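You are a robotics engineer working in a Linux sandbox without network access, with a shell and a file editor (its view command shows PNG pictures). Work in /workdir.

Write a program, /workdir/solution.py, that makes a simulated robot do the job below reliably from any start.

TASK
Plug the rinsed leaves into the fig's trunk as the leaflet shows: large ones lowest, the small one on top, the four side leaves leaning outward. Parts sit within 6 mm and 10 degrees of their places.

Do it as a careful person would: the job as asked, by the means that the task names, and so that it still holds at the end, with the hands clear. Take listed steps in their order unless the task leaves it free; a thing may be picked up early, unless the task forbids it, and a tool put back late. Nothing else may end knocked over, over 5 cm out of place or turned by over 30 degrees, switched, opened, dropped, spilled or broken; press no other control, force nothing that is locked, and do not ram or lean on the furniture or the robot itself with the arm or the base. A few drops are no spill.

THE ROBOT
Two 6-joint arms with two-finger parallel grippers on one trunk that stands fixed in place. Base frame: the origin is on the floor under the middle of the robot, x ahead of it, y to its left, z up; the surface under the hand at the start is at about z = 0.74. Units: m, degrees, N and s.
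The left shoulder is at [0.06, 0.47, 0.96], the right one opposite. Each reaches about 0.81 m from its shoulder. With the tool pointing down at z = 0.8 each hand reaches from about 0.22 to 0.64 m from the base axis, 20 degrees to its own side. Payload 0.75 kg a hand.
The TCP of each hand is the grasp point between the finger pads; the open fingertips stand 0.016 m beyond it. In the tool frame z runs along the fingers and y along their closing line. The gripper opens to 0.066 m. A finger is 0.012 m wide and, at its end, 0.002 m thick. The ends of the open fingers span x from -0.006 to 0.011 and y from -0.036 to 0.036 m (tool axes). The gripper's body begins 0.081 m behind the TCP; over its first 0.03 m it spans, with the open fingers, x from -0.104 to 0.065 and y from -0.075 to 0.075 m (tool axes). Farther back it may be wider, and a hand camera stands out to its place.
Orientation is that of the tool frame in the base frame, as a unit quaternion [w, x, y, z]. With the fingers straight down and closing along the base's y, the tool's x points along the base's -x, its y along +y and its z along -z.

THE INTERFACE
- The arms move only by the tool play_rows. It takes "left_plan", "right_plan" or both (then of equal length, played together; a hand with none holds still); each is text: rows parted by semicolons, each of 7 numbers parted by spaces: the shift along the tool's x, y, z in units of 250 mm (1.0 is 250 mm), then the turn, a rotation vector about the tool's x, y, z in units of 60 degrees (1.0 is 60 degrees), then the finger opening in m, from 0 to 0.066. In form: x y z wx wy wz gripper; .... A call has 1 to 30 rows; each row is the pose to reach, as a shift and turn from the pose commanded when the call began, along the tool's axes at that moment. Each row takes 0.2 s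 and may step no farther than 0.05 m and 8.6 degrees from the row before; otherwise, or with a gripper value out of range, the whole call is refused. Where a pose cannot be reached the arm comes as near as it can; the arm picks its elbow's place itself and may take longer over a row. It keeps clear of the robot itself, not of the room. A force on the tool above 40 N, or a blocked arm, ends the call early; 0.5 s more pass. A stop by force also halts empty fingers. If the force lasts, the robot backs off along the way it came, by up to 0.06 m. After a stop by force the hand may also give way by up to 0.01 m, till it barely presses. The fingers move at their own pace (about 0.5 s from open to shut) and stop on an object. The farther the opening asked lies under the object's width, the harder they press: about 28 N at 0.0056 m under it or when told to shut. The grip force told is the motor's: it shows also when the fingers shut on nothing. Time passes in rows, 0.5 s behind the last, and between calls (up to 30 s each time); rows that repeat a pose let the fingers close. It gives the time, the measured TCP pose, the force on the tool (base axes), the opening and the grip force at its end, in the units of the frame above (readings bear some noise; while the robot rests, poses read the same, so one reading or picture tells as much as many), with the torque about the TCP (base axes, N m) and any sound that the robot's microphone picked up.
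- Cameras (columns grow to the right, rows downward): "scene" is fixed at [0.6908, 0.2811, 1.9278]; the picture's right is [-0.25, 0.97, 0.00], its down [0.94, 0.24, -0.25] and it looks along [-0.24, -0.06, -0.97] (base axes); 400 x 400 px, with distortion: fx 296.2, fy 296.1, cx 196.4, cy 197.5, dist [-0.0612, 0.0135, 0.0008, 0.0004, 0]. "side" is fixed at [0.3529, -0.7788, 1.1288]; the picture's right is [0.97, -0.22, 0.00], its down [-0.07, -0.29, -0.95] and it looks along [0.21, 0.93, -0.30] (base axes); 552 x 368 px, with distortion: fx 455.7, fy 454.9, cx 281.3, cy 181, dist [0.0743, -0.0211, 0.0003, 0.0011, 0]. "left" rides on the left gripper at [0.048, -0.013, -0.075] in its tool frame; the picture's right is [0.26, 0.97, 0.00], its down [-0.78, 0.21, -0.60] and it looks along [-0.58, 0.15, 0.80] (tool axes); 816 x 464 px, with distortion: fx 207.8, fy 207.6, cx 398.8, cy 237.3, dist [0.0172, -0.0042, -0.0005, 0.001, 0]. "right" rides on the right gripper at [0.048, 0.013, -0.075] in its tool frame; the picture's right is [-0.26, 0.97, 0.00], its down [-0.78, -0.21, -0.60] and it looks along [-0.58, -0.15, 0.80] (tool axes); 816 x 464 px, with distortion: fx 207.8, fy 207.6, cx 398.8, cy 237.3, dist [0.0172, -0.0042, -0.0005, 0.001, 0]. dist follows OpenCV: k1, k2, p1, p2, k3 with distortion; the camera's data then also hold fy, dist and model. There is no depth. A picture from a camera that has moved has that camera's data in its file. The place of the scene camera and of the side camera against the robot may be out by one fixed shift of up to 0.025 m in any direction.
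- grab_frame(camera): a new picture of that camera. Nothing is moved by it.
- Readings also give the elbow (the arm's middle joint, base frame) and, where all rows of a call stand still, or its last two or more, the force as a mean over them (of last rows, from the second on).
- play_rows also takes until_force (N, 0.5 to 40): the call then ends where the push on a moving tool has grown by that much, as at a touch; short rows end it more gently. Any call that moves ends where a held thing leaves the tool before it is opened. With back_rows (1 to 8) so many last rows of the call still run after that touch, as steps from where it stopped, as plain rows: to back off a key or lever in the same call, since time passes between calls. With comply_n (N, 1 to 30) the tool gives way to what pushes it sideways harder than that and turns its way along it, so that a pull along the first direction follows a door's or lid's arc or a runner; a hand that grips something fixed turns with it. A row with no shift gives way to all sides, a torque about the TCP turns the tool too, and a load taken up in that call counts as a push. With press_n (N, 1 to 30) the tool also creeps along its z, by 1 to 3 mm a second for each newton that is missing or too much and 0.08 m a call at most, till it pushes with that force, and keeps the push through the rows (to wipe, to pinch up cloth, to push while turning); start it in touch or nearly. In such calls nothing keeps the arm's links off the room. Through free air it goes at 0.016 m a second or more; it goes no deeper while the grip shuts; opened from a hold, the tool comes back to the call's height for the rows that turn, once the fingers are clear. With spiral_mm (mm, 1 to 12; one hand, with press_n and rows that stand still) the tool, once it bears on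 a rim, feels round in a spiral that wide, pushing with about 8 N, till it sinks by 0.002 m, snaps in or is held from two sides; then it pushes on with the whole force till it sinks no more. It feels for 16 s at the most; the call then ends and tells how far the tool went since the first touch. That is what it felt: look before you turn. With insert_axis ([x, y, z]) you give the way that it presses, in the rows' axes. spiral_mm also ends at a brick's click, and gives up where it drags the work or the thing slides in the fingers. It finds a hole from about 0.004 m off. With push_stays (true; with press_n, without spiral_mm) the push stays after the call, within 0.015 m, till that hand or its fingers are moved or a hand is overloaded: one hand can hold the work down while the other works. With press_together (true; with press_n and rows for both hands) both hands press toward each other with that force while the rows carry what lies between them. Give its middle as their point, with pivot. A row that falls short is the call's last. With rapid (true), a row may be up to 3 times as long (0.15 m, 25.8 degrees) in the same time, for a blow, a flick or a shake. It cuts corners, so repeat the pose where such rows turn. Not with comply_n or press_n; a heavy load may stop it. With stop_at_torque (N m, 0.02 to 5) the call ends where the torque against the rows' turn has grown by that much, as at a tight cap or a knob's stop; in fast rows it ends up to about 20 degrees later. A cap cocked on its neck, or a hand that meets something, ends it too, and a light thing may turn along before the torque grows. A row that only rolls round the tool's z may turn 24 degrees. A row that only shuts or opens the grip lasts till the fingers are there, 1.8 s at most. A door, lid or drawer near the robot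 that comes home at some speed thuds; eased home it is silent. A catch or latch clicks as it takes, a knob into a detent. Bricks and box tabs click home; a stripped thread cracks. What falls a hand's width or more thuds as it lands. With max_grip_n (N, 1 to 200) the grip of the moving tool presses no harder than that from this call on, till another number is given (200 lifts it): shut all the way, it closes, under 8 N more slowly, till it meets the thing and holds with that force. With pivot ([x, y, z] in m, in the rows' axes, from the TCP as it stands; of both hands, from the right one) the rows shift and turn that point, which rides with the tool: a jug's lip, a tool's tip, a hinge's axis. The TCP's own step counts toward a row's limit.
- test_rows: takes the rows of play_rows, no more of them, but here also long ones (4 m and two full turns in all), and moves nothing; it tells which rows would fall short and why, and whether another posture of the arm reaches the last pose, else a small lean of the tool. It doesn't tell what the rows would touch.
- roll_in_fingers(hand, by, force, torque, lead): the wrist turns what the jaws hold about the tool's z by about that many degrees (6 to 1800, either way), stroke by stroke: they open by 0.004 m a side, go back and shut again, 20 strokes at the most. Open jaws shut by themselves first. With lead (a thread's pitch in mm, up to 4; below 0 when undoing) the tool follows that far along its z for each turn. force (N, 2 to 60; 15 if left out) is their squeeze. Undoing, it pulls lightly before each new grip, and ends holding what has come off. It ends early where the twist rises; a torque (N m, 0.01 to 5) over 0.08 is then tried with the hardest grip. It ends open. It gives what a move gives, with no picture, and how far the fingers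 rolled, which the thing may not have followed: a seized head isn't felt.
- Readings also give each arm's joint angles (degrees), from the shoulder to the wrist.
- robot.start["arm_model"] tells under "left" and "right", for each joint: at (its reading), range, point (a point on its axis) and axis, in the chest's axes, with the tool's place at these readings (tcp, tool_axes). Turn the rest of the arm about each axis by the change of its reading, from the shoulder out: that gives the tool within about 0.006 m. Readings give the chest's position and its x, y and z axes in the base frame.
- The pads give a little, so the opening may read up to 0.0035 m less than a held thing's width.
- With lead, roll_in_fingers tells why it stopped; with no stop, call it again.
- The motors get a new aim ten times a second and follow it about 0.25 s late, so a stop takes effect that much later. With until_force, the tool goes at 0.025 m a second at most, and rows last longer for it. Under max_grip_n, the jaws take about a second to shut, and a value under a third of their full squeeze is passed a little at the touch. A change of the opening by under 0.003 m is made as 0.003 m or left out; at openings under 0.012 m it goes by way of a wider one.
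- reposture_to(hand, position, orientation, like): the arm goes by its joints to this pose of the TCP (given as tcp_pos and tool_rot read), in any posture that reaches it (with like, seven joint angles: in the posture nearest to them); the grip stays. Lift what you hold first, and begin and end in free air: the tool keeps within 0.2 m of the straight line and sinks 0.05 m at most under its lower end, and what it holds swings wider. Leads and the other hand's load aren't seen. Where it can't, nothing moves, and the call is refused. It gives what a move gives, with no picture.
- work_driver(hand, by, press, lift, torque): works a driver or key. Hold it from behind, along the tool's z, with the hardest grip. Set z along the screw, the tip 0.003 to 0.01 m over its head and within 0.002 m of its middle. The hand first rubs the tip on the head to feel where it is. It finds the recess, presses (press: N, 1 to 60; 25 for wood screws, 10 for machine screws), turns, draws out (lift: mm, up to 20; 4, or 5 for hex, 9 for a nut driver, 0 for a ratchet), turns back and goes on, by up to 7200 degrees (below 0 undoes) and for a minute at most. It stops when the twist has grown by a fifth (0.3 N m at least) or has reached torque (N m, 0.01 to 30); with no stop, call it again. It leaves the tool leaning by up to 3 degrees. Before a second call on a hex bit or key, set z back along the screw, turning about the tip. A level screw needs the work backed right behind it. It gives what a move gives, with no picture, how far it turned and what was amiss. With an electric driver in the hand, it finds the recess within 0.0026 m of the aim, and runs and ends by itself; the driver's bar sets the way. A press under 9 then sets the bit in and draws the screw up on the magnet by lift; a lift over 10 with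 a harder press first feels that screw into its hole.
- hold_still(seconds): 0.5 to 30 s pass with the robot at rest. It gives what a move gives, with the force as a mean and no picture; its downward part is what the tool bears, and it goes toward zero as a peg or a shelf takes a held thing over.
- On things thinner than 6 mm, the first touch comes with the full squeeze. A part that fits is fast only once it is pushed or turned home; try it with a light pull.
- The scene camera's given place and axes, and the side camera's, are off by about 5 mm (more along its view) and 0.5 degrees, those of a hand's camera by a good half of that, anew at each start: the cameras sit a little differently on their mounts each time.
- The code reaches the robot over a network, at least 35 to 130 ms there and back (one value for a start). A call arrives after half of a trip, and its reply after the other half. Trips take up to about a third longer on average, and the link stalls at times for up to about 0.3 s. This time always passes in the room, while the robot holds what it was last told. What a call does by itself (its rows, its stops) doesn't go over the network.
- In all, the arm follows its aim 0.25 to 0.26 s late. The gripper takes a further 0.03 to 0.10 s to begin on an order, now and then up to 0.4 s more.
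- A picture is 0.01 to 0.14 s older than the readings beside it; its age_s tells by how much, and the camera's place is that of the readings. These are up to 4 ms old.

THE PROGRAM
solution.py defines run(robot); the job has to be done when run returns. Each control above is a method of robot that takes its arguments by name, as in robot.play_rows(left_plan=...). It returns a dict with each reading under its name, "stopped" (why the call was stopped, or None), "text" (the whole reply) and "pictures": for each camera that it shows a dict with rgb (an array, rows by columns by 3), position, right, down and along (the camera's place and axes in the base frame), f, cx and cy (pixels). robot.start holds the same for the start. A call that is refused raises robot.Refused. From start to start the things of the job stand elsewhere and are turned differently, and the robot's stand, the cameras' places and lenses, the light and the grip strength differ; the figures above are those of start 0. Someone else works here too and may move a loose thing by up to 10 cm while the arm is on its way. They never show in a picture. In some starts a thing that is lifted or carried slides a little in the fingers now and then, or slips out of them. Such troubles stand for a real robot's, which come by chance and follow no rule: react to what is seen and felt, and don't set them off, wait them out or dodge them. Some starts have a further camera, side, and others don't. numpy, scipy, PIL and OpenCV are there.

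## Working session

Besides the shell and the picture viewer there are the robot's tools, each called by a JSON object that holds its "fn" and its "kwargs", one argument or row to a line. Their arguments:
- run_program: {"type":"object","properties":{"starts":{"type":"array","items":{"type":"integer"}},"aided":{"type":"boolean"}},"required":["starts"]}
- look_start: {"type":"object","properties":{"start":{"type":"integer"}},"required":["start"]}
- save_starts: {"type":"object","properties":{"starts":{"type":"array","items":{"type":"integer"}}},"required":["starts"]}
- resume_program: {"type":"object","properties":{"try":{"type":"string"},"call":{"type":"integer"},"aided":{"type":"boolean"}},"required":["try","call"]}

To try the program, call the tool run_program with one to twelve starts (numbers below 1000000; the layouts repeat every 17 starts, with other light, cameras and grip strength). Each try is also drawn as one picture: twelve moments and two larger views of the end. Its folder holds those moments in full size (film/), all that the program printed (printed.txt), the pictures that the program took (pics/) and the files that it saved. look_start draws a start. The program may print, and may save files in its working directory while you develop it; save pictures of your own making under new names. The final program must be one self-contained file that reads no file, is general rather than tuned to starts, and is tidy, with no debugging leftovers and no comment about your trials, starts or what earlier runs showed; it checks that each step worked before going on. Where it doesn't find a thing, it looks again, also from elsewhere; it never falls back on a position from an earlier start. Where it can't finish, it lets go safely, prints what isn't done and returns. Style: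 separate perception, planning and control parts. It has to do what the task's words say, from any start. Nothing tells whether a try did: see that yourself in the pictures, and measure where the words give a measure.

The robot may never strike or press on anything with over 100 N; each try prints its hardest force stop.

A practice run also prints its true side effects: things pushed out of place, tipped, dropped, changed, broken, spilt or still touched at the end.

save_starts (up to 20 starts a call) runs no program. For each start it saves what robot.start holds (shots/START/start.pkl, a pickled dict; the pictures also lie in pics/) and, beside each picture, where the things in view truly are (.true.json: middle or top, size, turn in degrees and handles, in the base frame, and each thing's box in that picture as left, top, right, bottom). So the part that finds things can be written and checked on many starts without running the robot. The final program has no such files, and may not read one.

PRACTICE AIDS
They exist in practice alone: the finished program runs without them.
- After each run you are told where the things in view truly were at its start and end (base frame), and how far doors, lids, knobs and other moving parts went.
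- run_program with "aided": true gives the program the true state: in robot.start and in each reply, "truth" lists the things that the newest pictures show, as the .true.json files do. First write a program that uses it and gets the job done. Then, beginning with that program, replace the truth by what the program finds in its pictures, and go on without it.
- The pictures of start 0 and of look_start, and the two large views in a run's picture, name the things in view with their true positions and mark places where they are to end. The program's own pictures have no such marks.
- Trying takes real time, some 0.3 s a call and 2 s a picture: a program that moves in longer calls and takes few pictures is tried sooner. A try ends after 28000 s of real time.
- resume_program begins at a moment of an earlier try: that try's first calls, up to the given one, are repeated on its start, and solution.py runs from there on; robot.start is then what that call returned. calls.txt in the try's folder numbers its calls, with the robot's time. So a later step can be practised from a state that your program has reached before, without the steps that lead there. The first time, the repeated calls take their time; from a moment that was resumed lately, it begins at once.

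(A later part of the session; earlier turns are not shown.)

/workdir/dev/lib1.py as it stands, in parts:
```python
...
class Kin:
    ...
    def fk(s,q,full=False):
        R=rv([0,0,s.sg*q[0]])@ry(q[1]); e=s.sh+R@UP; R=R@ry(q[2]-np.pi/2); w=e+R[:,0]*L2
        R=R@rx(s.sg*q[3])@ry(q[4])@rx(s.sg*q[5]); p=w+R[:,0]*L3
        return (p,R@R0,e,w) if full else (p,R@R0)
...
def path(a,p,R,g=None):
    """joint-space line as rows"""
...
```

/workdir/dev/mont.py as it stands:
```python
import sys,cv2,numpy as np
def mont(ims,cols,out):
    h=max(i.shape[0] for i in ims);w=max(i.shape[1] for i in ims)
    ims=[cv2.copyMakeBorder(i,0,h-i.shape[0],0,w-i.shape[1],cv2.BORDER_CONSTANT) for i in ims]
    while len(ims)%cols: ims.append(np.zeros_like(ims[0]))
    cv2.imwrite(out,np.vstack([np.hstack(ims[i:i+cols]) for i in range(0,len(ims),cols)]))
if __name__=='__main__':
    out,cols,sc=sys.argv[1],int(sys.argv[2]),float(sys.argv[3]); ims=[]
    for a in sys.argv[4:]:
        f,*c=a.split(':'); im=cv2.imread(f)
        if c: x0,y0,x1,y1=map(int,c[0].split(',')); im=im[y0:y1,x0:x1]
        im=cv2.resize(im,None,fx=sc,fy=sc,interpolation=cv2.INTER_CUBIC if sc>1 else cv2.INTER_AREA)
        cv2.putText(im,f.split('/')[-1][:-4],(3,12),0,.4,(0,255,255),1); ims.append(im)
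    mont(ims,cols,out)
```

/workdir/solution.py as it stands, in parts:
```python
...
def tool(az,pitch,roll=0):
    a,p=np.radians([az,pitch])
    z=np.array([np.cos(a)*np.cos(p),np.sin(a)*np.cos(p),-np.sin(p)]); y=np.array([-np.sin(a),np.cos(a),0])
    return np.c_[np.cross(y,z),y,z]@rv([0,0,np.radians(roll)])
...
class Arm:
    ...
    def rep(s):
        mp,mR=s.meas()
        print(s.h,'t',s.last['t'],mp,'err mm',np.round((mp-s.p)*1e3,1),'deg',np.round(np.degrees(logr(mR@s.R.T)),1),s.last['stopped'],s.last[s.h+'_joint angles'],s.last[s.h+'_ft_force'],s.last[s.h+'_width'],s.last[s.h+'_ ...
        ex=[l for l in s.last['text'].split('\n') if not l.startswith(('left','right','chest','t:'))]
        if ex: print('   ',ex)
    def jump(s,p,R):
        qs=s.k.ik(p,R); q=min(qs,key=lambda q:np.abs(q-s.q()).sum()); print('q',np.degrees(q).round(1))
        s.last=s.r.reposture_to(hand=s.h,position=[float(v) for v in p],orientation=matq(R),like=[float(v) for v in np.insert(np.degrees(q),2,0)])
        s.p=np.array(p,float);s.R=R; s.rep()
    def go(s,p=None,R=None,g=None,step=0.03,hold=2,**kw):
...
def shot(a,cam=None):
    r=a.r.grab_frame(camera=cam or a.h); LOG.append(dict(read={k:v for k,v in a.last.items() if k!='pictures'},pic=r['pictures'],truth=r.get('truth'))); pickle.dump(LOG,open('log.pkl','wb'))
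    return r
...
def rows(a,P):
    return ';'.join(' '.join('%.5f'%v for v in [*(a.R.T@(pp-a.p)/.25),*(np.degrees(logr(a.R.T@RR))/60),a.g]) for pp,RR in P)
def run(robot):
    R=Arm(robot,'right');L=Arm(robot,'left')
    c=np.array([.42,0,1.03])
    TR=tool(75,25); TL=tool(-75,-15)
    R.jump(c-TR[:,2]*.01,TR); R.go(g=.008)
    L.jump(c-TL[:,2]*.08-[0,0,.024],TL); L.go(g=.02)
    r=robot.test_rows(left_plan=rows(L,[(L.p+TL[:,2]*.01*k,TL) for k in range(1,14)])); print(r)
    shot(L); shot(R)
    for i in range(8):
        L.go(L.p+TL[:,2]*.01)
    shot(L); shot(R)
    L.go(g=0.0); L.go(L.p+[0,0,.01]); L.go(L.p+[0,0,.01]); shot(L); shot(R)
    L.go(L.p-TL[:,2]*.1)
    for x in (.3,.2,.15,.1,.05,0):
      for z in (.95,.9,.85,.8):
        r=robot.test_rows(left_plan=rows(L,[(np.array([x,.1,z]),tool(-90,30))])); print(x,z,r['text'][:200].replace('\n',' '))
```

{"fn": "run_program", "kwargs": {
  "starts": [2],
  "aided": true
}}

```text
start 2: the program crashed; ended at 5 s after 3 calls; force stops 0; side effects: none; picture: runs/013_start2/film.png
truly, at the start (base frame, m): potted fig trunk middle [0.595, -0.037, 0.829], turned -77.0 degrees; medium fig leaf middle [0.443, 0.304, 0.8], turned 9.0 degrees; small fig leaf middle [0.437, 0.197, 0.801], turned 9.0 degrees; large fig leaf middle [0.498, 0.1, 0.795], turned 9.0 degrees; large fig leaf middle [0.482, -0.195, 0.795], turned 19.0 degrees; medium fig leaf middle [0.496, -0.301, 0.8], turned 19.0 degrees; drying block middle [0.423, 0.195, 0.751], turned -81.0 degrees; drying block middle [0.444, -0.264, 0.751], turned -71.0 degrees
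truly, at the end (base frame, m): potted fig trunk middle [0.595, -0.037, 0.829], turned -77.0 degrees; medium fig leaf middle [0.443, 0.304, 0.8], turned 9.0 degrees; small fig leaf middle [0.437, 0.197, 0.801], turned 9.0 degrees; large fig leaf middle [0.498, 0.1, 0.795], turned 9.0 degrees; large fig leaf middle [0.482, -0.195, 0.795], turned 19.0 degrees; medium fig leaf middle [0.496, -0.301, 0.8], turned 19.0 degrees; drying block middle [0.423, 0.195, 0.751], turned -81.0 degrees; drying block middle [0.444, -0.264, 0.751], turned -71.0 degrees
q [  42.7   16.9   94.9 -102.6  -29.8   89.5]
right t 3.0 [ 0.4176 -0.008   1.0304] err mm [-0.1  0.8 -3.8] deg [-0.1  0.1  0. ] None [42.7, 17.2, 0.0, 95.0, -102.2, -29.7, 88.9] [0.2, 0.7, 2.0] 0.0659 0.0
right t 4.6 [ 0.4167 -0.0089  1.0277] err mm [-1.  -0.1 -6.5] deg [-0.7  0.3  0.1] None [42.7, 17.3, 0.0, 95.1, -103.5, -29.8, 90.0] [-0.8, 0.1, 1.0] 0.0072 0.1
q [ 35.8  30.  118.7 -38.3 -80.4  19.5]
Traceback (most recent call last):
  File "solution.py", line 106, in run
    L.jump(c-TL[:,2]*.08-[0,0,.024],TL); L.go(g=.02)
    ~~~~~~^^^^^^^^^^^^^^^^^^^^^^^^^^^^^
  File "solution.py", line 50, in jump
    s.last=s.r.reposture_to(hand=s.h,position=[float(v) for v in p],orientation=matq(R),like=[float(v) for v in np.insert(np.degrees(q),2,0)])
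           ~~~~~~~~~~~~~~~~^^^^^^^^^^^^^^^^^^^^^^^^^^^^^^^^^^^^^^^^^^^^^^^^^^^^^^^^^^^^^^^^^^^^^^^^^^^^^^^^^^^^^^^^^^^^^^^^^^^^^^^^^^^^^^^^^^^
Refused: it found no way there; nothing moved
```

```bash
cd /workdir; cut -c1-420 runs/013_start2/printed.txt | head -24; python3 - <<'EOF'
import pickle,cv2,sys
sys.path.insert(0,'dev')
from mont import mont
L=pickle.load(open('runs/013_start2/log.pkl','rb'))
ims=[list(e['pic'].values())[0]['rgb'][0:330,180:640,::-1] for e in L]
ims=[ims[i] for i in (0,2,4,1,3,5)]+[cv2.imread('shots/%d/pics/000_scene.png'%i) for i in (0,5,9)]
mont(ims,3,'tmp/a.png')
EOF
```

```text
q [  42.7   16.9   94.9 -102.6  -29.8   89.5]
right t 3.0 [ 0.4176 -0.008   1.0304] err mm [-0.1  0.8 -3.8] deg [-0.1  0.1  0. ] None [42.7, 17.2, 0.0, 95.0, -102.2, -29.7, 88.9] [0.2, 0.7, 2.0] 0.0659 0.0
right t 4.6 [ 0.4167 -0.0089  1.0277] err mm [-1.  -0.1 -6.5] deg [-0.7  0.3  0.1] None [42.7, 17.3, 0.0, 95.1, -103.5, -29.8, 90.0] [-0.8, 0.1, 1.0] 0.0072 0.1
q [ 35.8  30.  118.7 -38.3 -80.4  19.5]
Traceback (most recent call last):
  File "solution.py", line 106, in run
    L.jump(c-TL[:,2]*.08-[0,0,.024],TL); L.go(g=.02)
    ~~~~~~^^^^^^^^^^^^^^^^^^^^^^^^^^^^^
  File "solution.py", line 50, in jump
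    s.last=s.r.reposture_to(hand=s.h,position=[float(v) for v in p],orientation=matq(R),like=[float(v) for v in np.insert(np.degrees(q),2,0)])
           ~~~~~~~~~~~~~~~~^^^^^^^^^^^^^^^^^^^^^^^^^^^^^^^^^^^^^^^^^^^^^^^^^^^^^^^^^^^^^^^^^^^^^^^^^^^^^^^^^^^^^^^^^^^^^^^^^^^^^^^^^^^^^^^^^^^
Refused: it found no way there; nothing movedTraceback (most recent call last):
  File "<stdin>", line 4, in <module>
FileNotFoundError: [Errno 2] No such file or directory: 'runs/013_start2/log.pkl'
```

View /workdir/tmp/a.png

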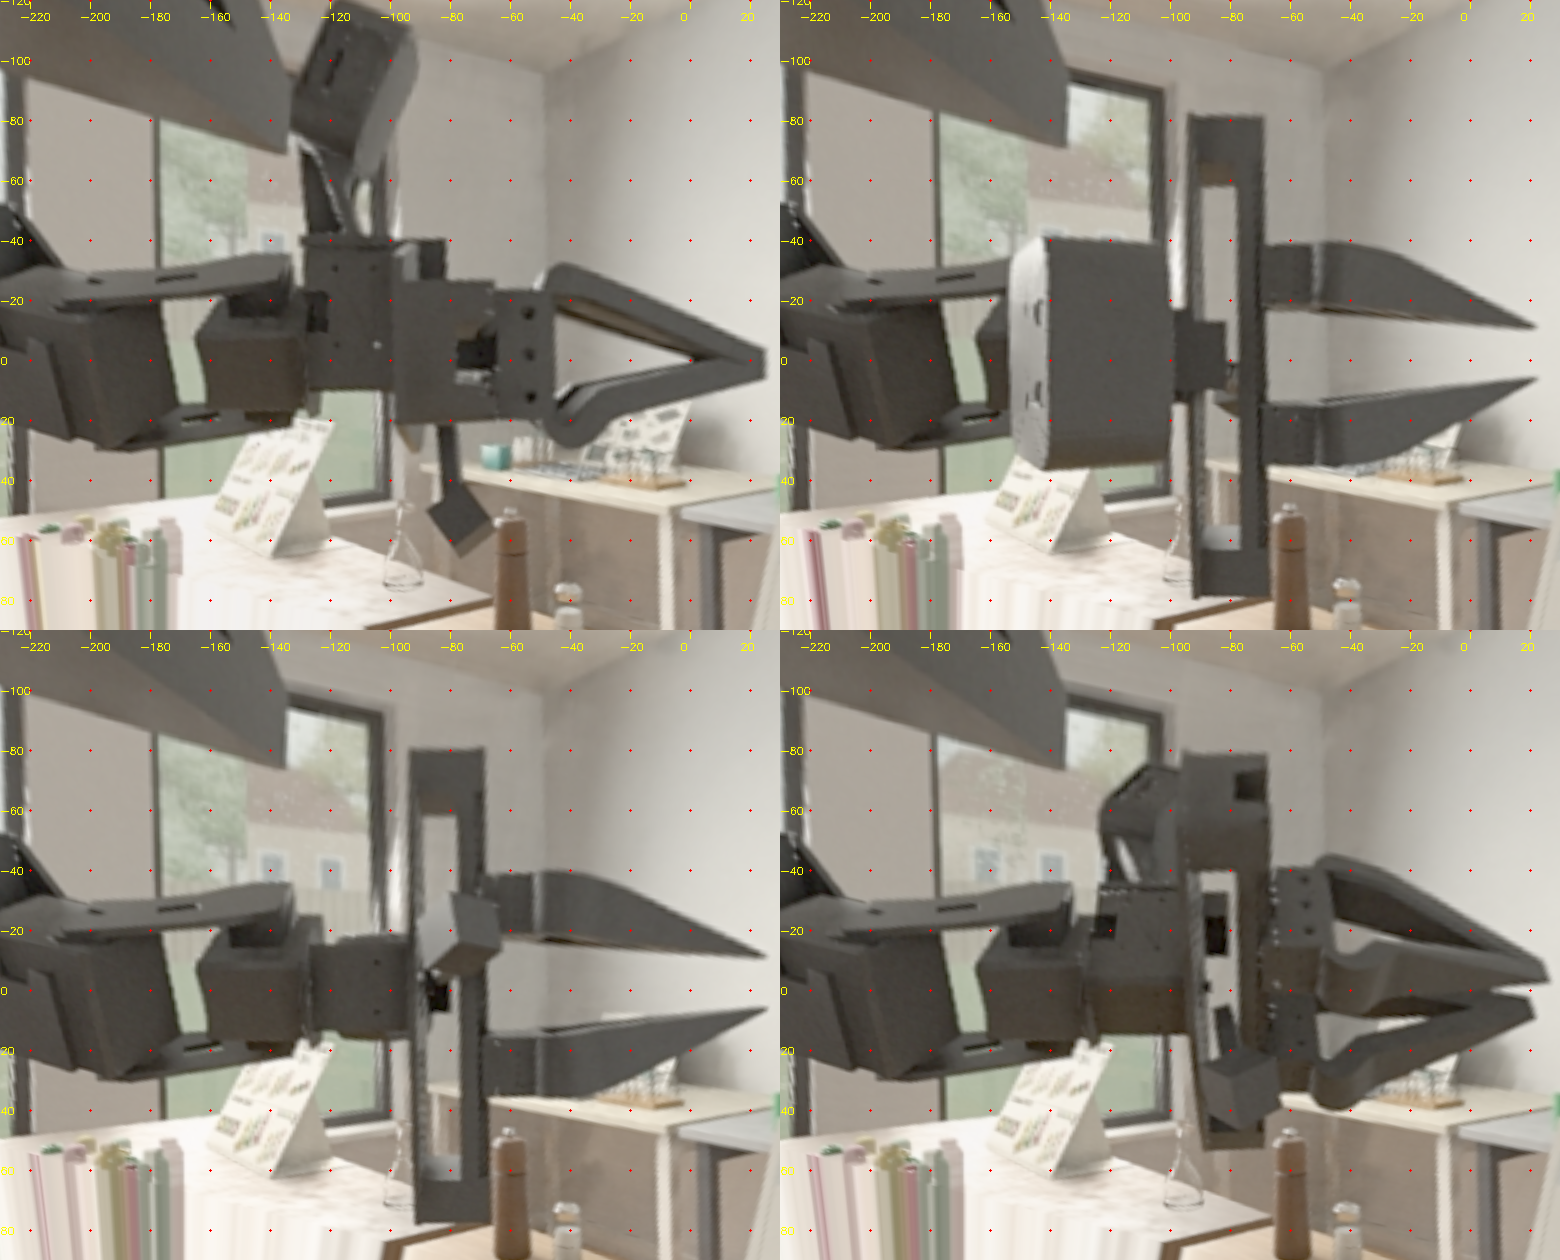

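```bash
cd /workdir; python3 - <<'EOF'
s=open('solution.py').read()
s=s.replace("    L.jump(c-TL[:,2]*.08-[0,0,.024],TL); L.go(g=.02)","    L.jump([.38,.3,1.05],tool(-50,0)); path(L,c-TL[:,2]*.08-[0,0,.024],TL); L.go(g=.02)")
s=s.replace("print(r)\n","print(r['text'])\n")
open('solution.py','w').write(s)
EOF
```

```text
(no output)
```

{"fn": "run_program", "kwargs": {
  "starts": [2],
  "aided": true
}}

```text
start 2: the program ran to its end; ended at 30 s after 48 calls; force stops 0; side effects: none; picture: runs/014_start2/film.png
truly, at the start (base frame, m): potted fig trunk middle [0.595, -0.037, 0.829], turned -77.0 degrees; medium fig leaf middle [0.443, 0.304, 0.8], turned 9.0 degrees; small fig leaf middle [0.437, 0.197, 0.801], turned 9.0 degrees; large fig leaf middle [0.498, 0.1, 0.795], turned 9.0 degrees; large fig leaf middle [0.482, -0.195, 0.795], turned 19.0 degrees; medium fig leaf middle [0.496, -0.301, 0.8], turned 19.0 degrees; drying block middle [0.423, 0.195, 0.751], turned -81.0 degrees; drying block middle [0.444, -0.264, 0.751], turned -71.0 degrees
truly, at the end (base frame, m): potted fig trunk middle [0.595, -0.037, 0.829], turned -77.0 degrees; medium fig leaf middle [0.443, 0.304, 0.8], turned 9.0 degrees; small fig leaf middle [0.437, 0.197, 0.801], turned 9.0 degrees; large fig leaf middle [0.498, 0.1, 0.795], turned 9.0 degrees; large fig leaf middle [0.482, -0.195, 0.795], turned 19.0 degrees; medium fig leaf middle [0.496, -0.301, 0.8], turned 19.0 degrees; drying block middle [0.423, 0.195, 0.751], turned -81.0 degrees; drying block middle [0.444, -0.264, 0.751], turned -71.0 degrees; leaflet middle [0.831, 0.084, 0.873], turned -97.0 degrees
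 -0.0005  0.9944] err mm [ -0.9  -0.5 -21.6] deg [1.5 1.5 0.2] None [42.6, 34.4, 0.0, 104.0, -34.0, -67.7, 23.4] [1.5, -1.7, -4.7] 0.0 25.6
left t 26.7 [ 0.419  -0.0004  1.0042] err mm [ -1.   -0.4 -21.8] deg [1.7 1.5 0.1] None [42.6, 33.1, 0.0, 104.0, -34.4, -66.6, 24.2] [2.5, -2.2, -4.5] 0.0 25.8
left t 28.6 [0.394  0.0921 0.9839] err mm [ -1.   -1.2 -16.2] deg [1.3 1.5 0.1] None [34.0, 27.6, 0.0, 122.7, -40.0, -80.4, 20.3] [4.4, -3.0, -4.7] 0.0 25.7
0.3 0.95 every row is in reach
0.3 0.9 every row is in reach
0.3 0.85 every row is in reach
0.3 0.8 every row is in reach
0.2 0.95 every row is in reach
0.2 0.9 every row is in reach
0.2 0.85 every row is in reach
0.2 0.8 left hand would fall short: row 1 (row 1: the arm would meet the robot's body; short by 0.034 m and 6.0 degrees; no clear posture reaches the last pose from here; it does with the tool turned by [11.0
0.15 0.95 every row is in reach
0.15 0.9 every row is in reach
0.15 0.85 left hand would fall short: row 1 (row 1: the arm would meet the robot's body; short by 0.015 m and 2.0 degrees; no clear posture reaches the last pose from here)
0.15 0.8 left hand would fall short: row 1 (row 1: the arm would meet the robot's body; short by 0.078 m and 12.0 degrees; no clear posture reaches the last pose from here)
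0.1 0.95 every row is in reach
0.1 0.9 every row is in reach
0.1 0.85 left hand would fall short: row 1 (row 1: the arm would meet the robot's body; short by 0.016 m and 2.0 degrees; no clear posture reaches the last pose from here)
0.1 0.8 left hand would fall short: row 1 (row 1: the arm would meet the robot's body; short by 0.135 m and 18.0 degrees; no clear posture reaches the last pose from here)
0.05 0.95 every row is in reach
0.05 0.9 every row is in reach
0.05 0.85 left hand would fall short: row 1 (row 1: the arm would meet the robot's body; short by 0.013 m and 2.0 degrees; no clear posture reaches the last pose from here)
0.05 0.8 left hand would fall short: row 1 (row 1: the arm would meet the robot's body; short by 0.172 m and 21.0 degrees; no clear posture reaches the last pose from here)
0 0.95 every row is in reach
0 0.9 every row is in reach
0 0.85 left hand would fall short: row 1 (row 1: the arm would meet the robot's body; short by 0.018 m and 2.0 degrees; no clear posture reaches the last pose from here)
0 0.8 left hand would fall short: row 1 (row 1: the arm would meet the robot's body; short by 0.196 m and 21.0 degrees; no clear posture reaches the last pose from here)
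```

```bash
cd /workdir; cut -c1-330 runs/014_start2/printed.txt | head -24
```

```text
q [  42.7   16.9   94.9 -102.6  -29.8   89.5]
right t 3.0 [ 0.4176 -0.008   1.0304] err mm [-0.1  0.8 -3.8] deg [-0.1  0.1  0. ] None [42.7, 17.2, 0.0, 95.0, -102.2, -29.7, 88.9] [0.2, 0.7, 2.0] 0.0659 0.0
right t 4.6 [ 0.4167 -0.0089  1.0277] err mm [-1.  -0.1 -6.5] deg [-0.7  0.3  0.1] None [42.7, 17.3, 0.0, 95.1, -103.5, -29.8, 90.0] [-0.8, 0.1, 1.0] 0.0072 0.1
q [  5.1 -14.3 150.2 -54.2 -60.5  34.4]
left t 8.3 [0.3814 0.2999 1.0434] err mm [ 1.4 -0.1 -6.6] deg [ 0.4  1.1 -0.1] None [5.0, -13.4, 0.0, 150.1, -54.7, -60.2, 34.5] [5.3, -0.1, -1.4] 0.0659 0.1
left t 12.0 [0.396  0.0748 0.9776] err mm [-4.   0.2 -7.7] deg [0.9 0.9 0.1] None [36.2, 30.2, 0.0, 119.7, -38.0, -80.0, 19.2] [-2.9, 2.7, 2.4] 0.0659 0.1
left t 13.4 [0.396  0.0748 0.9777] err mm [-4.   0.2 -7.6] deg [0.7 1.  0. ] None [36.2, 30.3, 0.0, 119.6, -38.0, -80.2, 19.2] [-2.8, 2.3, 2.7] 0.0198 0.0
every row is in reach
left t 14.7 [0.399  0.0655 0.9816] err mm [-3.5  0.2 -6.3] deg [ 0.5  0.6 -0.1] None [37.0, 30.7, 0.0, 117.7, -37.4, -79.1, 19.6] [-3.7, 3.8, 2.4] 0.0198 0.1
left t 15.9 [0.4029 0.0558 0.9841] err mm [-2.1 -0.2 -6.4] deg [ 0.5  0.5 -0. ] None [37.9, 31.2, 0.0, 115.6, -36.7, -77.5, 20.1] [-3.6, 3.0, 2.0] 0.0198 0.1
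left t 17.1 [0.4051 0.0469 0.9866] err mm [-2.4  0.2 -6.5] deg [ 0.5  0.6 -0.1] None [38.7, 31.6, 0.0, 113.9, -36.1, -76.1, 20.6] [-3.0, 3.7, 2.9] 0.0198 0.0
left t 18.2 [0.4085 0.0381 0.9882] err mm [-1.5  0.8 -7.4] deg [ 0.5  0.7 -0. ] None [39.4, 32.2, 0.0, 111.9, -35.7, -74.8, 21.1] [-2.8, 4.3, 2.7] 0.0198 0.0
left t 19.4 [0.4107 0.0291 0.9914] err mm [-1.8  1.1 -6.8] deg [ 0.6  0.5 -0.1] None [40.2, 32.5, 0.0, 110.2, -35.2, -73.3, 21.5] [-4.0, 3.6, 2.1] 0.0198 0.0
left t 20.6 [0.414  0.0209 0.9918] err mm [-1.   2.2 -9. ] deg [ 0.6  0.5 -0.1] None [40.8, 33.4, 0.0, 108.2, -34.8, -72.2, 21.8] [-3.9, 3.4, 2.2] 0.0198 0.0
left t 21.7 [0.4149 0.0099 0.9955] err mm [-2.6  0.6 -7.9] deg [ 0.6  0.5 -0. ] None [41.9, 33.8, 0.0, 106.2, -34.2, -70.5, 22.2] [-4.2, 4.0, 1.9] 0.0198 0.0
left t 22.9 [0.4195 0.0016 0.9979] err mm [-0.5  1.6 -8.1] deg [0.8 0.6 0.1] None [42.4, 34.4, 0.0, 104.1, -33.9, -68.8, 22.8] [-4.6, 4.8, 1.1] 0.0198 0.2
left t 24.4 [0.4178 0.0001 0.9969] err mm [-2.2  0.1 -9.1] deg [ 1.1  0.7 -0.1] None [42.6, 34.4, 0.0, 104.0, -34.0, -68.5, 22.8] [-2.6, 2.9, 0.4] 0.0 26.9
left t 25.5 [ 0.4191 -0.0005  0.9944] err mm [ -0.9  -0.5 -21.6] deg [1.5 1.5 0.2] None [42.6, 34.4, 0.0, 104.0, -34.0, -67.7, 23.4] [1.5, -1.7, -4.7] 0.0 25.6
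left t 26.7 [ 0.419  -0.0004  1.0042] err mm [ -1.   -0.4 -21.8] deg [1.7 1.5 0.1] None [42.6, 33.1, 0.0, 104.0, -34.4, -66.6, 24.2] [2.5, -2.2, -4.5] 0.0 25.8
left t 28.6 [0.394  0.0921 0.9839] err mm [ -1.   -1.2 -16.2] deg [1.3 1.5 0.1] None [34.0, 27.6, 0.0, 122.7, -40.0, -80.4, 20.3] [4.4, -3.0, -4.7] 0.0 25.7
0.3 0.95 every row is in reach
0.3 0.9 every row is in reach
0.3 0.85 every row is in reach
0.3 0.8 every row is in reach
```

```bash
cd /workdir; python3 - <<'EOF'
s=open('solution.py').read()
s=s.replace("if not l.startswith(('left','right','chest','t:'))]\n        if ex","if not l.startswith(('left_','right_','chest','t:'))]\n        if ex")
i=s.index("    r=robot.test_rows(left_plan=rows(L,[(L.p+TL")
s=s[:i]+'''    for dz in (-.01,0,.005,.01,.015,.02,.03):
        r=robot.test_rows(left_plan=rows(L,[(L.p+TL[:,2]*.01*k+[0,0,dz],TL) for k in range(1,14)])); print(dz,r['text'][:300])
    L.go(L.p+TL[:,2]*.08); shot(L); shot(R)
    for i in range(6): L.go(L.p+[0,0,.004])
    shot(L); shot(R)
    print(L.last['text'])
'''
open('solution.py','w').write(s)
EOF
```

```text
(no output)
```

{"fn": "run_program", "kwargs": {
  "starts": [2],
  "aided": true
}}

```text
start 2: the program ran to its end; ended at 23 s after 23 calls; force stops 0; side effects: none; picture: runs/015_start2/film.png
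truly, at the start (base frame, m): potted fig trunk middle [0.595, -0.037, 0.829], turned -77.0 degrees; medium fig leaf middle [0.443, 0.304, 0.8], turned 9.0 degrees; small fig leaf middle [0.437, 0.197, 0.801], turned 9.0 degrees; large fig leaf middle [0.498, 0.1, 0.795], turned 9.0 degrees; large fig leaf middle [0.482, -0.195, 0.795], turned 19.0 degrees; medium fig leaf middle [0.496, -0.301, 0.8], turned 19.0 degrees; drying block middle [0.423, 0.195, 0.751], turned -81.0 degrees; drying block middle [0.444, -0.264, 0.751], turned -71.0 degrees
truly, at the end (base frame, m): potted fig trunk middle [0.595, -0.037, 0.829], turned -77.0 degrees; medium fig leaf middle [0.443, 0.304, 0.8], turned 9.0 degrees; small fig leaf middle [0.437, 0.197, 0.801], turned 9.0 degrees; large fig leaf middle [0.498, 0.1, 0.795], turned 9.0 degrees; large fig leaf middle [0.482, -0.195, 0.795], turned 19.0 degrees; medium fig leaf middle [0.496, -0.301, 0.8], turned 19.0 degrees; drying block middle [0.423, 0.195, 0.751], turned -81.0 degrees; drying block middle [0.444, -0.264, 0.751], turned -71.0 degrees; leaflet middle [0.831, 0.084, 0.873], turned -97.0 degrees
 in reach
left t 15.3 [0.4203 0.0002 0.9981] err mm [ 0.3  0.2 -7.9] deg [0.8 0.8 0. ] None [42.4, 34.5, 0.0, 103.6, -34.0, -68.5, 23.1] [-3.3, 2.9, 1.0] 0.0198 0.0
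    ["left joints allow a turn about the tool's z of: [190.0, -150.0]"]
left t 16.6 [ 0.4205 -0.0001  0.9968] err mm [  0.5  -0.1 -13.2] deg [ 1.2  1.1 -0.1] None [42.4, 34.5, 0.0, 103.6, -34.2, -68.1, 23.5] [-2.6, 3.1, -0.9] 0.0198 0.1
    ["left joints allow a turn about the tool's z of: [190.0, -150.0]"]
left t 17.8 [ 0.4208 -0.0005  0.9959] err mm [  0.8  -0.5 -18.1] deg [ 1.4  1.3 -0.1] None [42.4, 34.5, 0.0, 103.5, -34.3, -67.8, 23.7] [-0.8, 0.9, -3.5] 0.0202 0.2
    ["left joints allow a turn about the tool's z of: [190.0, -150.0]"]
left t 19.0 [ 0.4214 -0.0007  0.9953] err mm [  1.4  -0.7 -22.7] deg [1.6 1.7 0.1] None [42.4, 34.5, 0.0, 103.5, -34.4, -67.4, 24.0] [1.3, -1.5, -5.4] 0.0198 0.0
    ["left joints allow a turn about the tool's z of: [200.0, -150.0]"]
left t 20.1 [ 0.4216 -0.0008  0.9957] err mm [  1.6  -0.8 -26.3] deg [2.  1.7 0. ] None [42.4, 34.3, 0.0, 103.5, -34.6, -66.9, 24.1] [3.7, -3.3, -7.7] 0.0198 0.0
    ["left joints allow a turn about the tool's z of: [200.0, -150.0]"]
left t 21.3 [ 0.4217 -0.0009  0.9958] err mm [  1.7  -0.9 -30.2] deg [ 2.4  1.9 -0.1] None [42.3, 34.1, 0.0, 103.5, -34.8, -66.4, 24.4] [3.5, -2.1, -9.2] 0.0198 0.1
    ["left joints allow a turn about the tool's z of: [200.0, -150.0]"]
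left t 22.5 [ 0.422  -0.0009  0.9963] err mm [  2.   -0.9 -33.7] deg [2.7 2.1 0.1] None [42.3, 33.8, 0.0, 103.6, -35.0, -65.8, 24.6] [4.7, -4.1, -12.0] 0.0198 0.0
    ["left joints allow a turn about the tool's z of: [200.0, -150.0]"]
t: 22.5
left_tcp_pos: [0.422, -0.0009, 0.9963]
left_tool_rot: [0.612, 0.376, 0.506, -0.477]
left_ft_force: [4.7, -4.1, -12.0]
left_mean force: [5.26, -4.13, -11.2]
left_ft_torque: [-0.11, -0.06, -0.03]
left_width: 0.0198
left_grip_force: 0.0
left_joint angles: [42.3, 33.8, 0.0, 103.6, -35.0, -65.8, 24.6]
left_elbow: [0.2201, 0.3238, 1.176]
right_tcp_pos: [0.4203, -0.0108, 1.0272]
right_tool_rot: [0.422, -0.512, 0.673, 0.327]
right_ft_force: [0.4, 0.1, 3.8]
right_mean force: [0.61, -1.02, 4.24]
right_ft_torque: [0.03, -0.07, -0.01]
right_width: 0.0072
right_grip_force: 0.1
right_joint angles: [42.3, 17.4, 0.0, 95.2, -102.5, -29.8, 89.3]
right_elbow: [0.168, -0.371, 1.228]
left joints allow a turn about the tool's z of: [200.0, -150.0]
chest position: [0.0001, 0.0001, 0.9599]
chest axes: [[1.0, 0.0, 0.0], [0.0, 1.0, 0.0], [0.0, 0.0, 1.0]]
```

```bash
cd /workdir; cut -c1-330 runs/015_start2/printed.txt | sed -n 7,26p; python3 - <<'EOF'
import pickle,cv2,sys
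sys.path.insert(0,'dev')
from mont import mont
L=pickle.load(open('runs/015_start2/log.pkl','rb'))
ims=[list(e['pic'].values())[0]['rgb'][0:330,200:600,::-1] for e in L]
ims=ims+[cv2.imread('shots/%d/pics/000_scene.png'%i) for i in (0,5,9,12)]
mont(ims,4,'tmp/a.png')
EOF
```

```text
left t 12.0 [0.396  0.0748 0.9776] err mm [-4.   0.2 -7.7] deg [0.9 0.9 0.1] None [36.2, 30.2, 0.0, 119.7, -38.0, -80.0, 19.2] [-2.9, 2.7, 2.4] 0.0659 0.1
    ["left joints allow a turn about the tool's z of: [190.0, -150.0]"]
left t 13.4 [0.396  0.0748 0.9777] err mm [-4.   0.2 -7.6] deg [0.7 1.  0. ] None [36.2, 30.3, 0.0, 119.6, -38.0, -80.2, 19.2] [-2.8, 2.3, 2.7] 0.0198 0.0
    ["left joints allow a turn about the tool's z of: [190.0, -150.0]"]
-0.01 every row is in reach
0 every row is in reach
0.005 every row is in reach
0.01 every row is in reach
0.015 every row is in reach
0.02 every row is in reach
0.03 every row is in reach
left t 15.3 [0.4203 0.0002 0.9981] err mm [ 0.3  0.2 -7.9] deg [0.8 0.8 0. ] None [42.4, 34.5, 0.0, 103.6, -34.0, -68.5, 23.1] [-3.3, 2.9, 1.0] 0.0198 0.0
    ["left joints allow a turn about the tool's z of: [190.0, -150.0]"]
left t 16.6 [ 0.4205 -0.0001  0.9968] err mm [  0.5  -0.1 -13.2] deg [ 1.2  1.1 -0.1] None [42.4, 34.5, 0.0, 103.6, -34.2, -68.1, 23.5] [-2.6, 3.1, -0.9] 0.0198 0.1
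    ["left joints allow a turn about the tool's z of: [190.0, -150.0]"]
left t 17.8 [ 0.4208 -0.0005  0.9959] err mm [  0.8  -0.5 -18.1] deg [ 1.4  1.3 -0.1] None [42.4, 34.5, 0.0, 103.5, -34.3, -67.8, 23.7] [-0.8, 0.9, -3.5] 0.0202 0.2
    ["left joints allow a turn about the tool's z of: [190.0, -150.0]"]
left t 19.0 [ 0.4214 -0.0007  0.9953] err mm [  1.4  -0.7 -22.7] deg [1.6 1.7 0.1] None [42.4, 34.5, 0.0, 103.5, -34.4, -67.4, 24.0] [1.3, -1.5, -5.4] 0.0198 0.0
    ["left joints allow a turn about the tool's z of: [200.0, -150.0]"]
left t 20.1 [ 0.4216 -0.0008  0.9957] err mm [  1.6  -0.8 -26.3] deg [2.  1.7 0. ] None [42.4, 34.3, 0.0, 103.5, -34.6, -66.9, 24.1] [3.7, -3.3, -7.7] 0.0198 0.0
```

View /workdir/tmp/a.png

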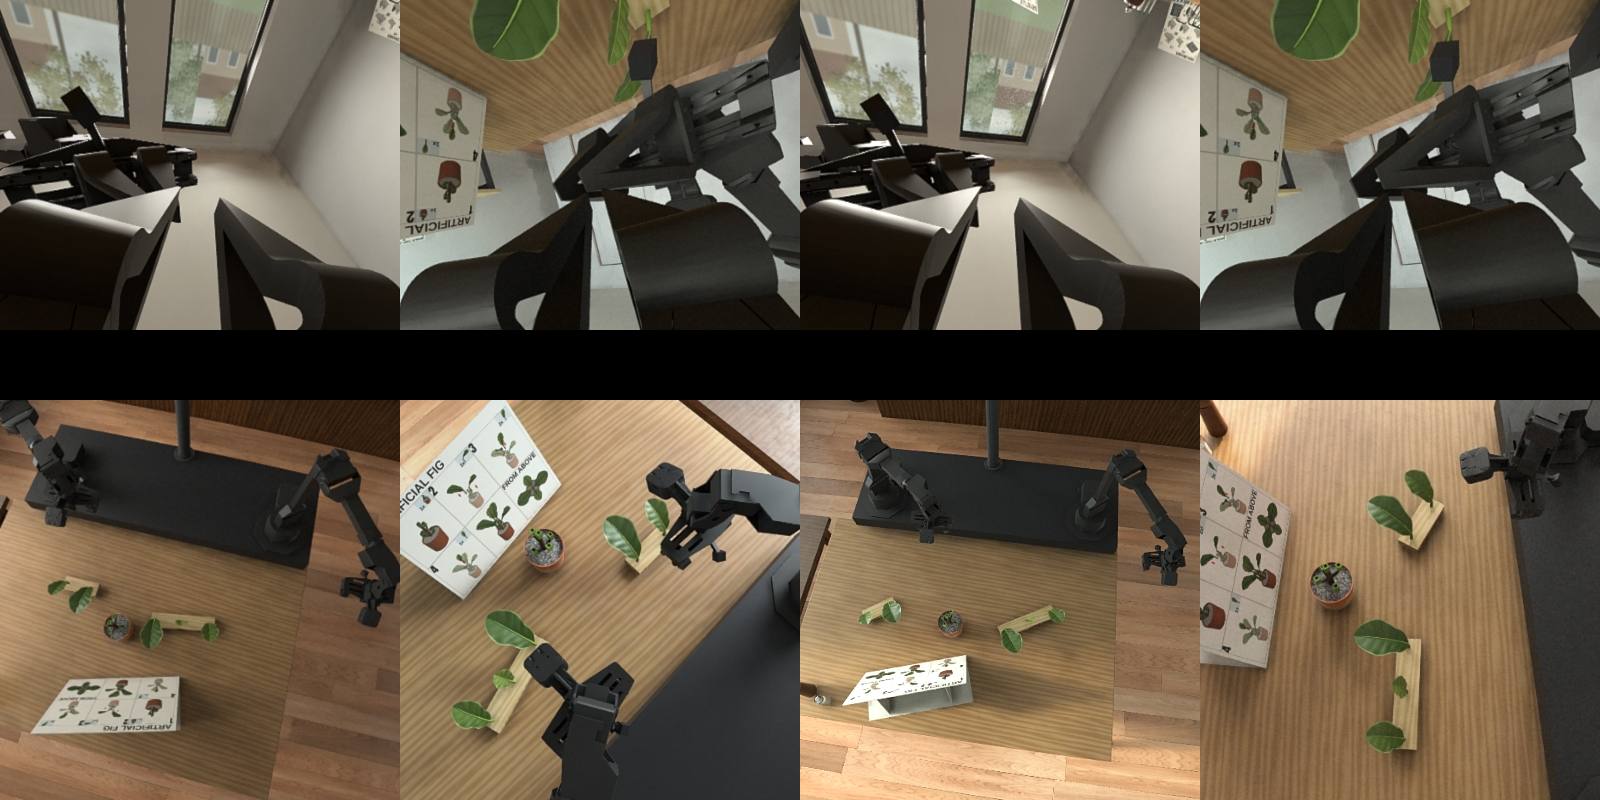

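```bash
cd /workdir; python3 - <<'EOF'
exec(open('dev/lib1.py').read())
import json
for i in range(17):
    s=pickle.load(open(f'shots/{i}/start.pkl','rb'))
    o=[]
    for h in('left','right'):
        p,R=Kin(h).fk(np.radians(np.delete(s[h+'_joint angles'],2))); o+=[(p-s[h+'_tcp_pos'])*1e3,np.array(s[h+'_joint angles'])]
    print(i,s['chest position'],*o)
print(json.dumps(s['arm_model']['right']))
print(s['pictures']['scene'].keys())
EOF
```

```text
0 [0.0, 0.0001, 0.96] [ 0.0943  0.0973 -0.1239] [-39.5   2.3   0.   96.4   0.   83.  -39.4] [-0.1637  0.2325  0.5511] [ 50.1   6.9   0.   70.3   0.  103.6  49.8]
1 [-0.0, 0.0003, 0.96] [ 0.0476  0.749  -0.3964] [51.6 15.1  0.  83.4  0.1 82.5 51.3] [ 0.0967  0.1065 -0.2947] [ 50.3   8.2   0.   70.8   0.  102.   50.1]
2 [0.0001, 0.0001, 0.9599] [-0.3641 -0.5514 -0.3119] [51.9 16.   0.  76.1  0.1 88.9 51.7] [ 0.1858 -0.1656  0.236 ] [51.7 14.9  0.  79.3 -0.1 86.6 51.6]
3 [0.0002, -0.0001, 0.96] [-0.0978  0.052  -0.0871] [42.  12.5  0.  80.5  0.  87.9 41.7] [-0.1157  0.0608  0.1465] [51.7 14.8  0.  71.3  0.  94.7 51.3]
4 [-0.0001, 0.0001, 0.9598] [-0.1431  0.0426 -0.1796] [51.4 13.7  0.  74.4  0.  92.8 51.2] [-0.0481  0.3829 -0.009 ] [50.6  8.8  0.  77.7  0.2 94.4 50.3]
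5 [-0.0, -0.0001, 0.96] [-0.5355  0.0545  0.056 ] [60.6 16.9  0.  64.2  0.  99.8 60.3] [0.3434 0.0232 0.1937] [39.3  2.1  0.  83.3  0.  95.4 39.1]
6 [0.0002, -0.0001, 0.9599] [ 0.2696  0.124  -0.0584] [59.7  8.8  0.  72.6  0.  99.6 59.5] [ 0.3459 -0.0692  0.0721] [52.7 19.9  0.  70.3  0.  90.6 52.5]
7 [0.0001, -0.0001, 0.96] [-0.1833  0.4484 -0.3249] [-37.    2.2   0.   95.6  -0.1  84.  -36.9] [0.2649 0.0345 0.3333] [39.4  2.5  0.  82.7 -0.1 95.5 39.2]
8 [-0.0002, 0.0, 0.96] [-0.4223  0.0957  0.3546] [43.  16.7  0.  81.   0.  83.3 42.7] [ 0.1886  0.3443 -0.2007] [ 50.4   8.3   0.   71.5  -0.1 101.   50.1]
9 [-0.0002, -0.0001, 0.9599] [-0.5325  0.1358  0.2438] [-38.2   3.    0.  100.3  -0.2  78.4 -38. ] [0.4809 0.0516 0.1308] [51.3 13.1  0.  72.9  0.  94.8 51.1]
10 [0.0, 0.0003, 0.9601] [-0.2645 -0.0739 -0.1063] [60.  11.6  0.  71.3  0.1 98.  59.7] [ 0.0618 -0.1064 -0.2015] [51.4 13.4  0.  76.4  0.1 91.2 51.2]
11 [-0.0001, 0.0, 0.9601] [ 0.1495 -0.1292  0.0021] [50.9 11.3  0.  74.5  0.  95.1 50.7] [-0.1479  0.1526 -0.2862] [60.4 14.7  0.  69.9  0.1 96.3 60.1]
12 [-0.0, -0.0001, 0.96] [-0.6125  0.1428 -0.4096] [-36.    3.4   0.  101.6  -0.1  76.8 -35.8] [ 0.0124 -0.2897  0.0735] [ 59.8   8.    0.   72.2  -0.1 100.7  59.5]
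13 [0.0, -0.0, 0.96] [-0.3009  0.1824 -0.1559] [-38.1   3.    0.  100.4  -0.1  78.4 -38. ] [-0.0197 -0.0369 -0.0166] [-47.9   3.2   0.  101.1   0.   77.3 -47.7]
14 [0.0001, -0.0001, 0.9601] [-0.1461 -0.0282 -0.1015] [-35.3   1.8   0.   89.3   0.   90.5 -35.3] [-0.1572  0.1143  0.0234] [ 49.5   1.8   0.   77.3   0.  101.6  49.4]
15 [0.0, 0.0001, 0.9602] [0.1084 0.1498 0.0213] [52.9 21.2  0.  74.3  0.1 85.5 52.6] [-0.2673  0.1717  0.4782] [50.4  7.5  0.  78.6  0.  94.7 50.2]
16 [-0.0001, 0.0001, 0.9602] [-0.0131 -0.1536  0.0899] [52.2 17.6  0.  70.6  0.1 92.8 51.9] [-0.3308 -0.034   0.342 ] [ 49.4   1.2   0.   77.1   0.1 102.5  49.3]
{"at": [49.41, 1.23, 0.0, 77.1, 0.06, 102.48, 49.27], "range": [[-175.0, 175.0], [-104.0, 70.0], [0.0, 0.0], [2.0, 178.0], [-175.0, 175.0], [-105.0, 126.0], [-175.0, 175.0]], "point": [[0.06, -0.47, -0.0481], [0.06, -0.47, 0.0], [0.06, -0.47, 0.0], [0.1029, -0.4199, 0.2987], [0.2304, -0.2712, 0.3391], [0.2941, -0.1968, 0.3593], [0.293, -0.1978, 0.2546]], "axis": [[0.0, 0.0, 1.0], [-0.7594, 0.6506, 0.0], [0.0, 0.0, 0.0], [-0.7594, 0.6506, 0.0], [0.6372, 0.7437, 0.2023], [-0.7595, 0.6505, 0.0011], [-0.01, -0.0101, -0.9999]], "slides": [false, false, false, false, false, false, false], "tcp": [0.2922, -0.1988, 0.1596], "tool_axes": [[-1.0, -0.0018, 0.0093], [-0.0019, 0.9999, -0.01], [-0.0092, -0.0101, -0.9999]]}
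dict_keys(['position', 'right', 'down', 'along', 'f', 'cx', 'cy', 'fy', 'dist', 'model', 'age_s', 'rgb'])
```

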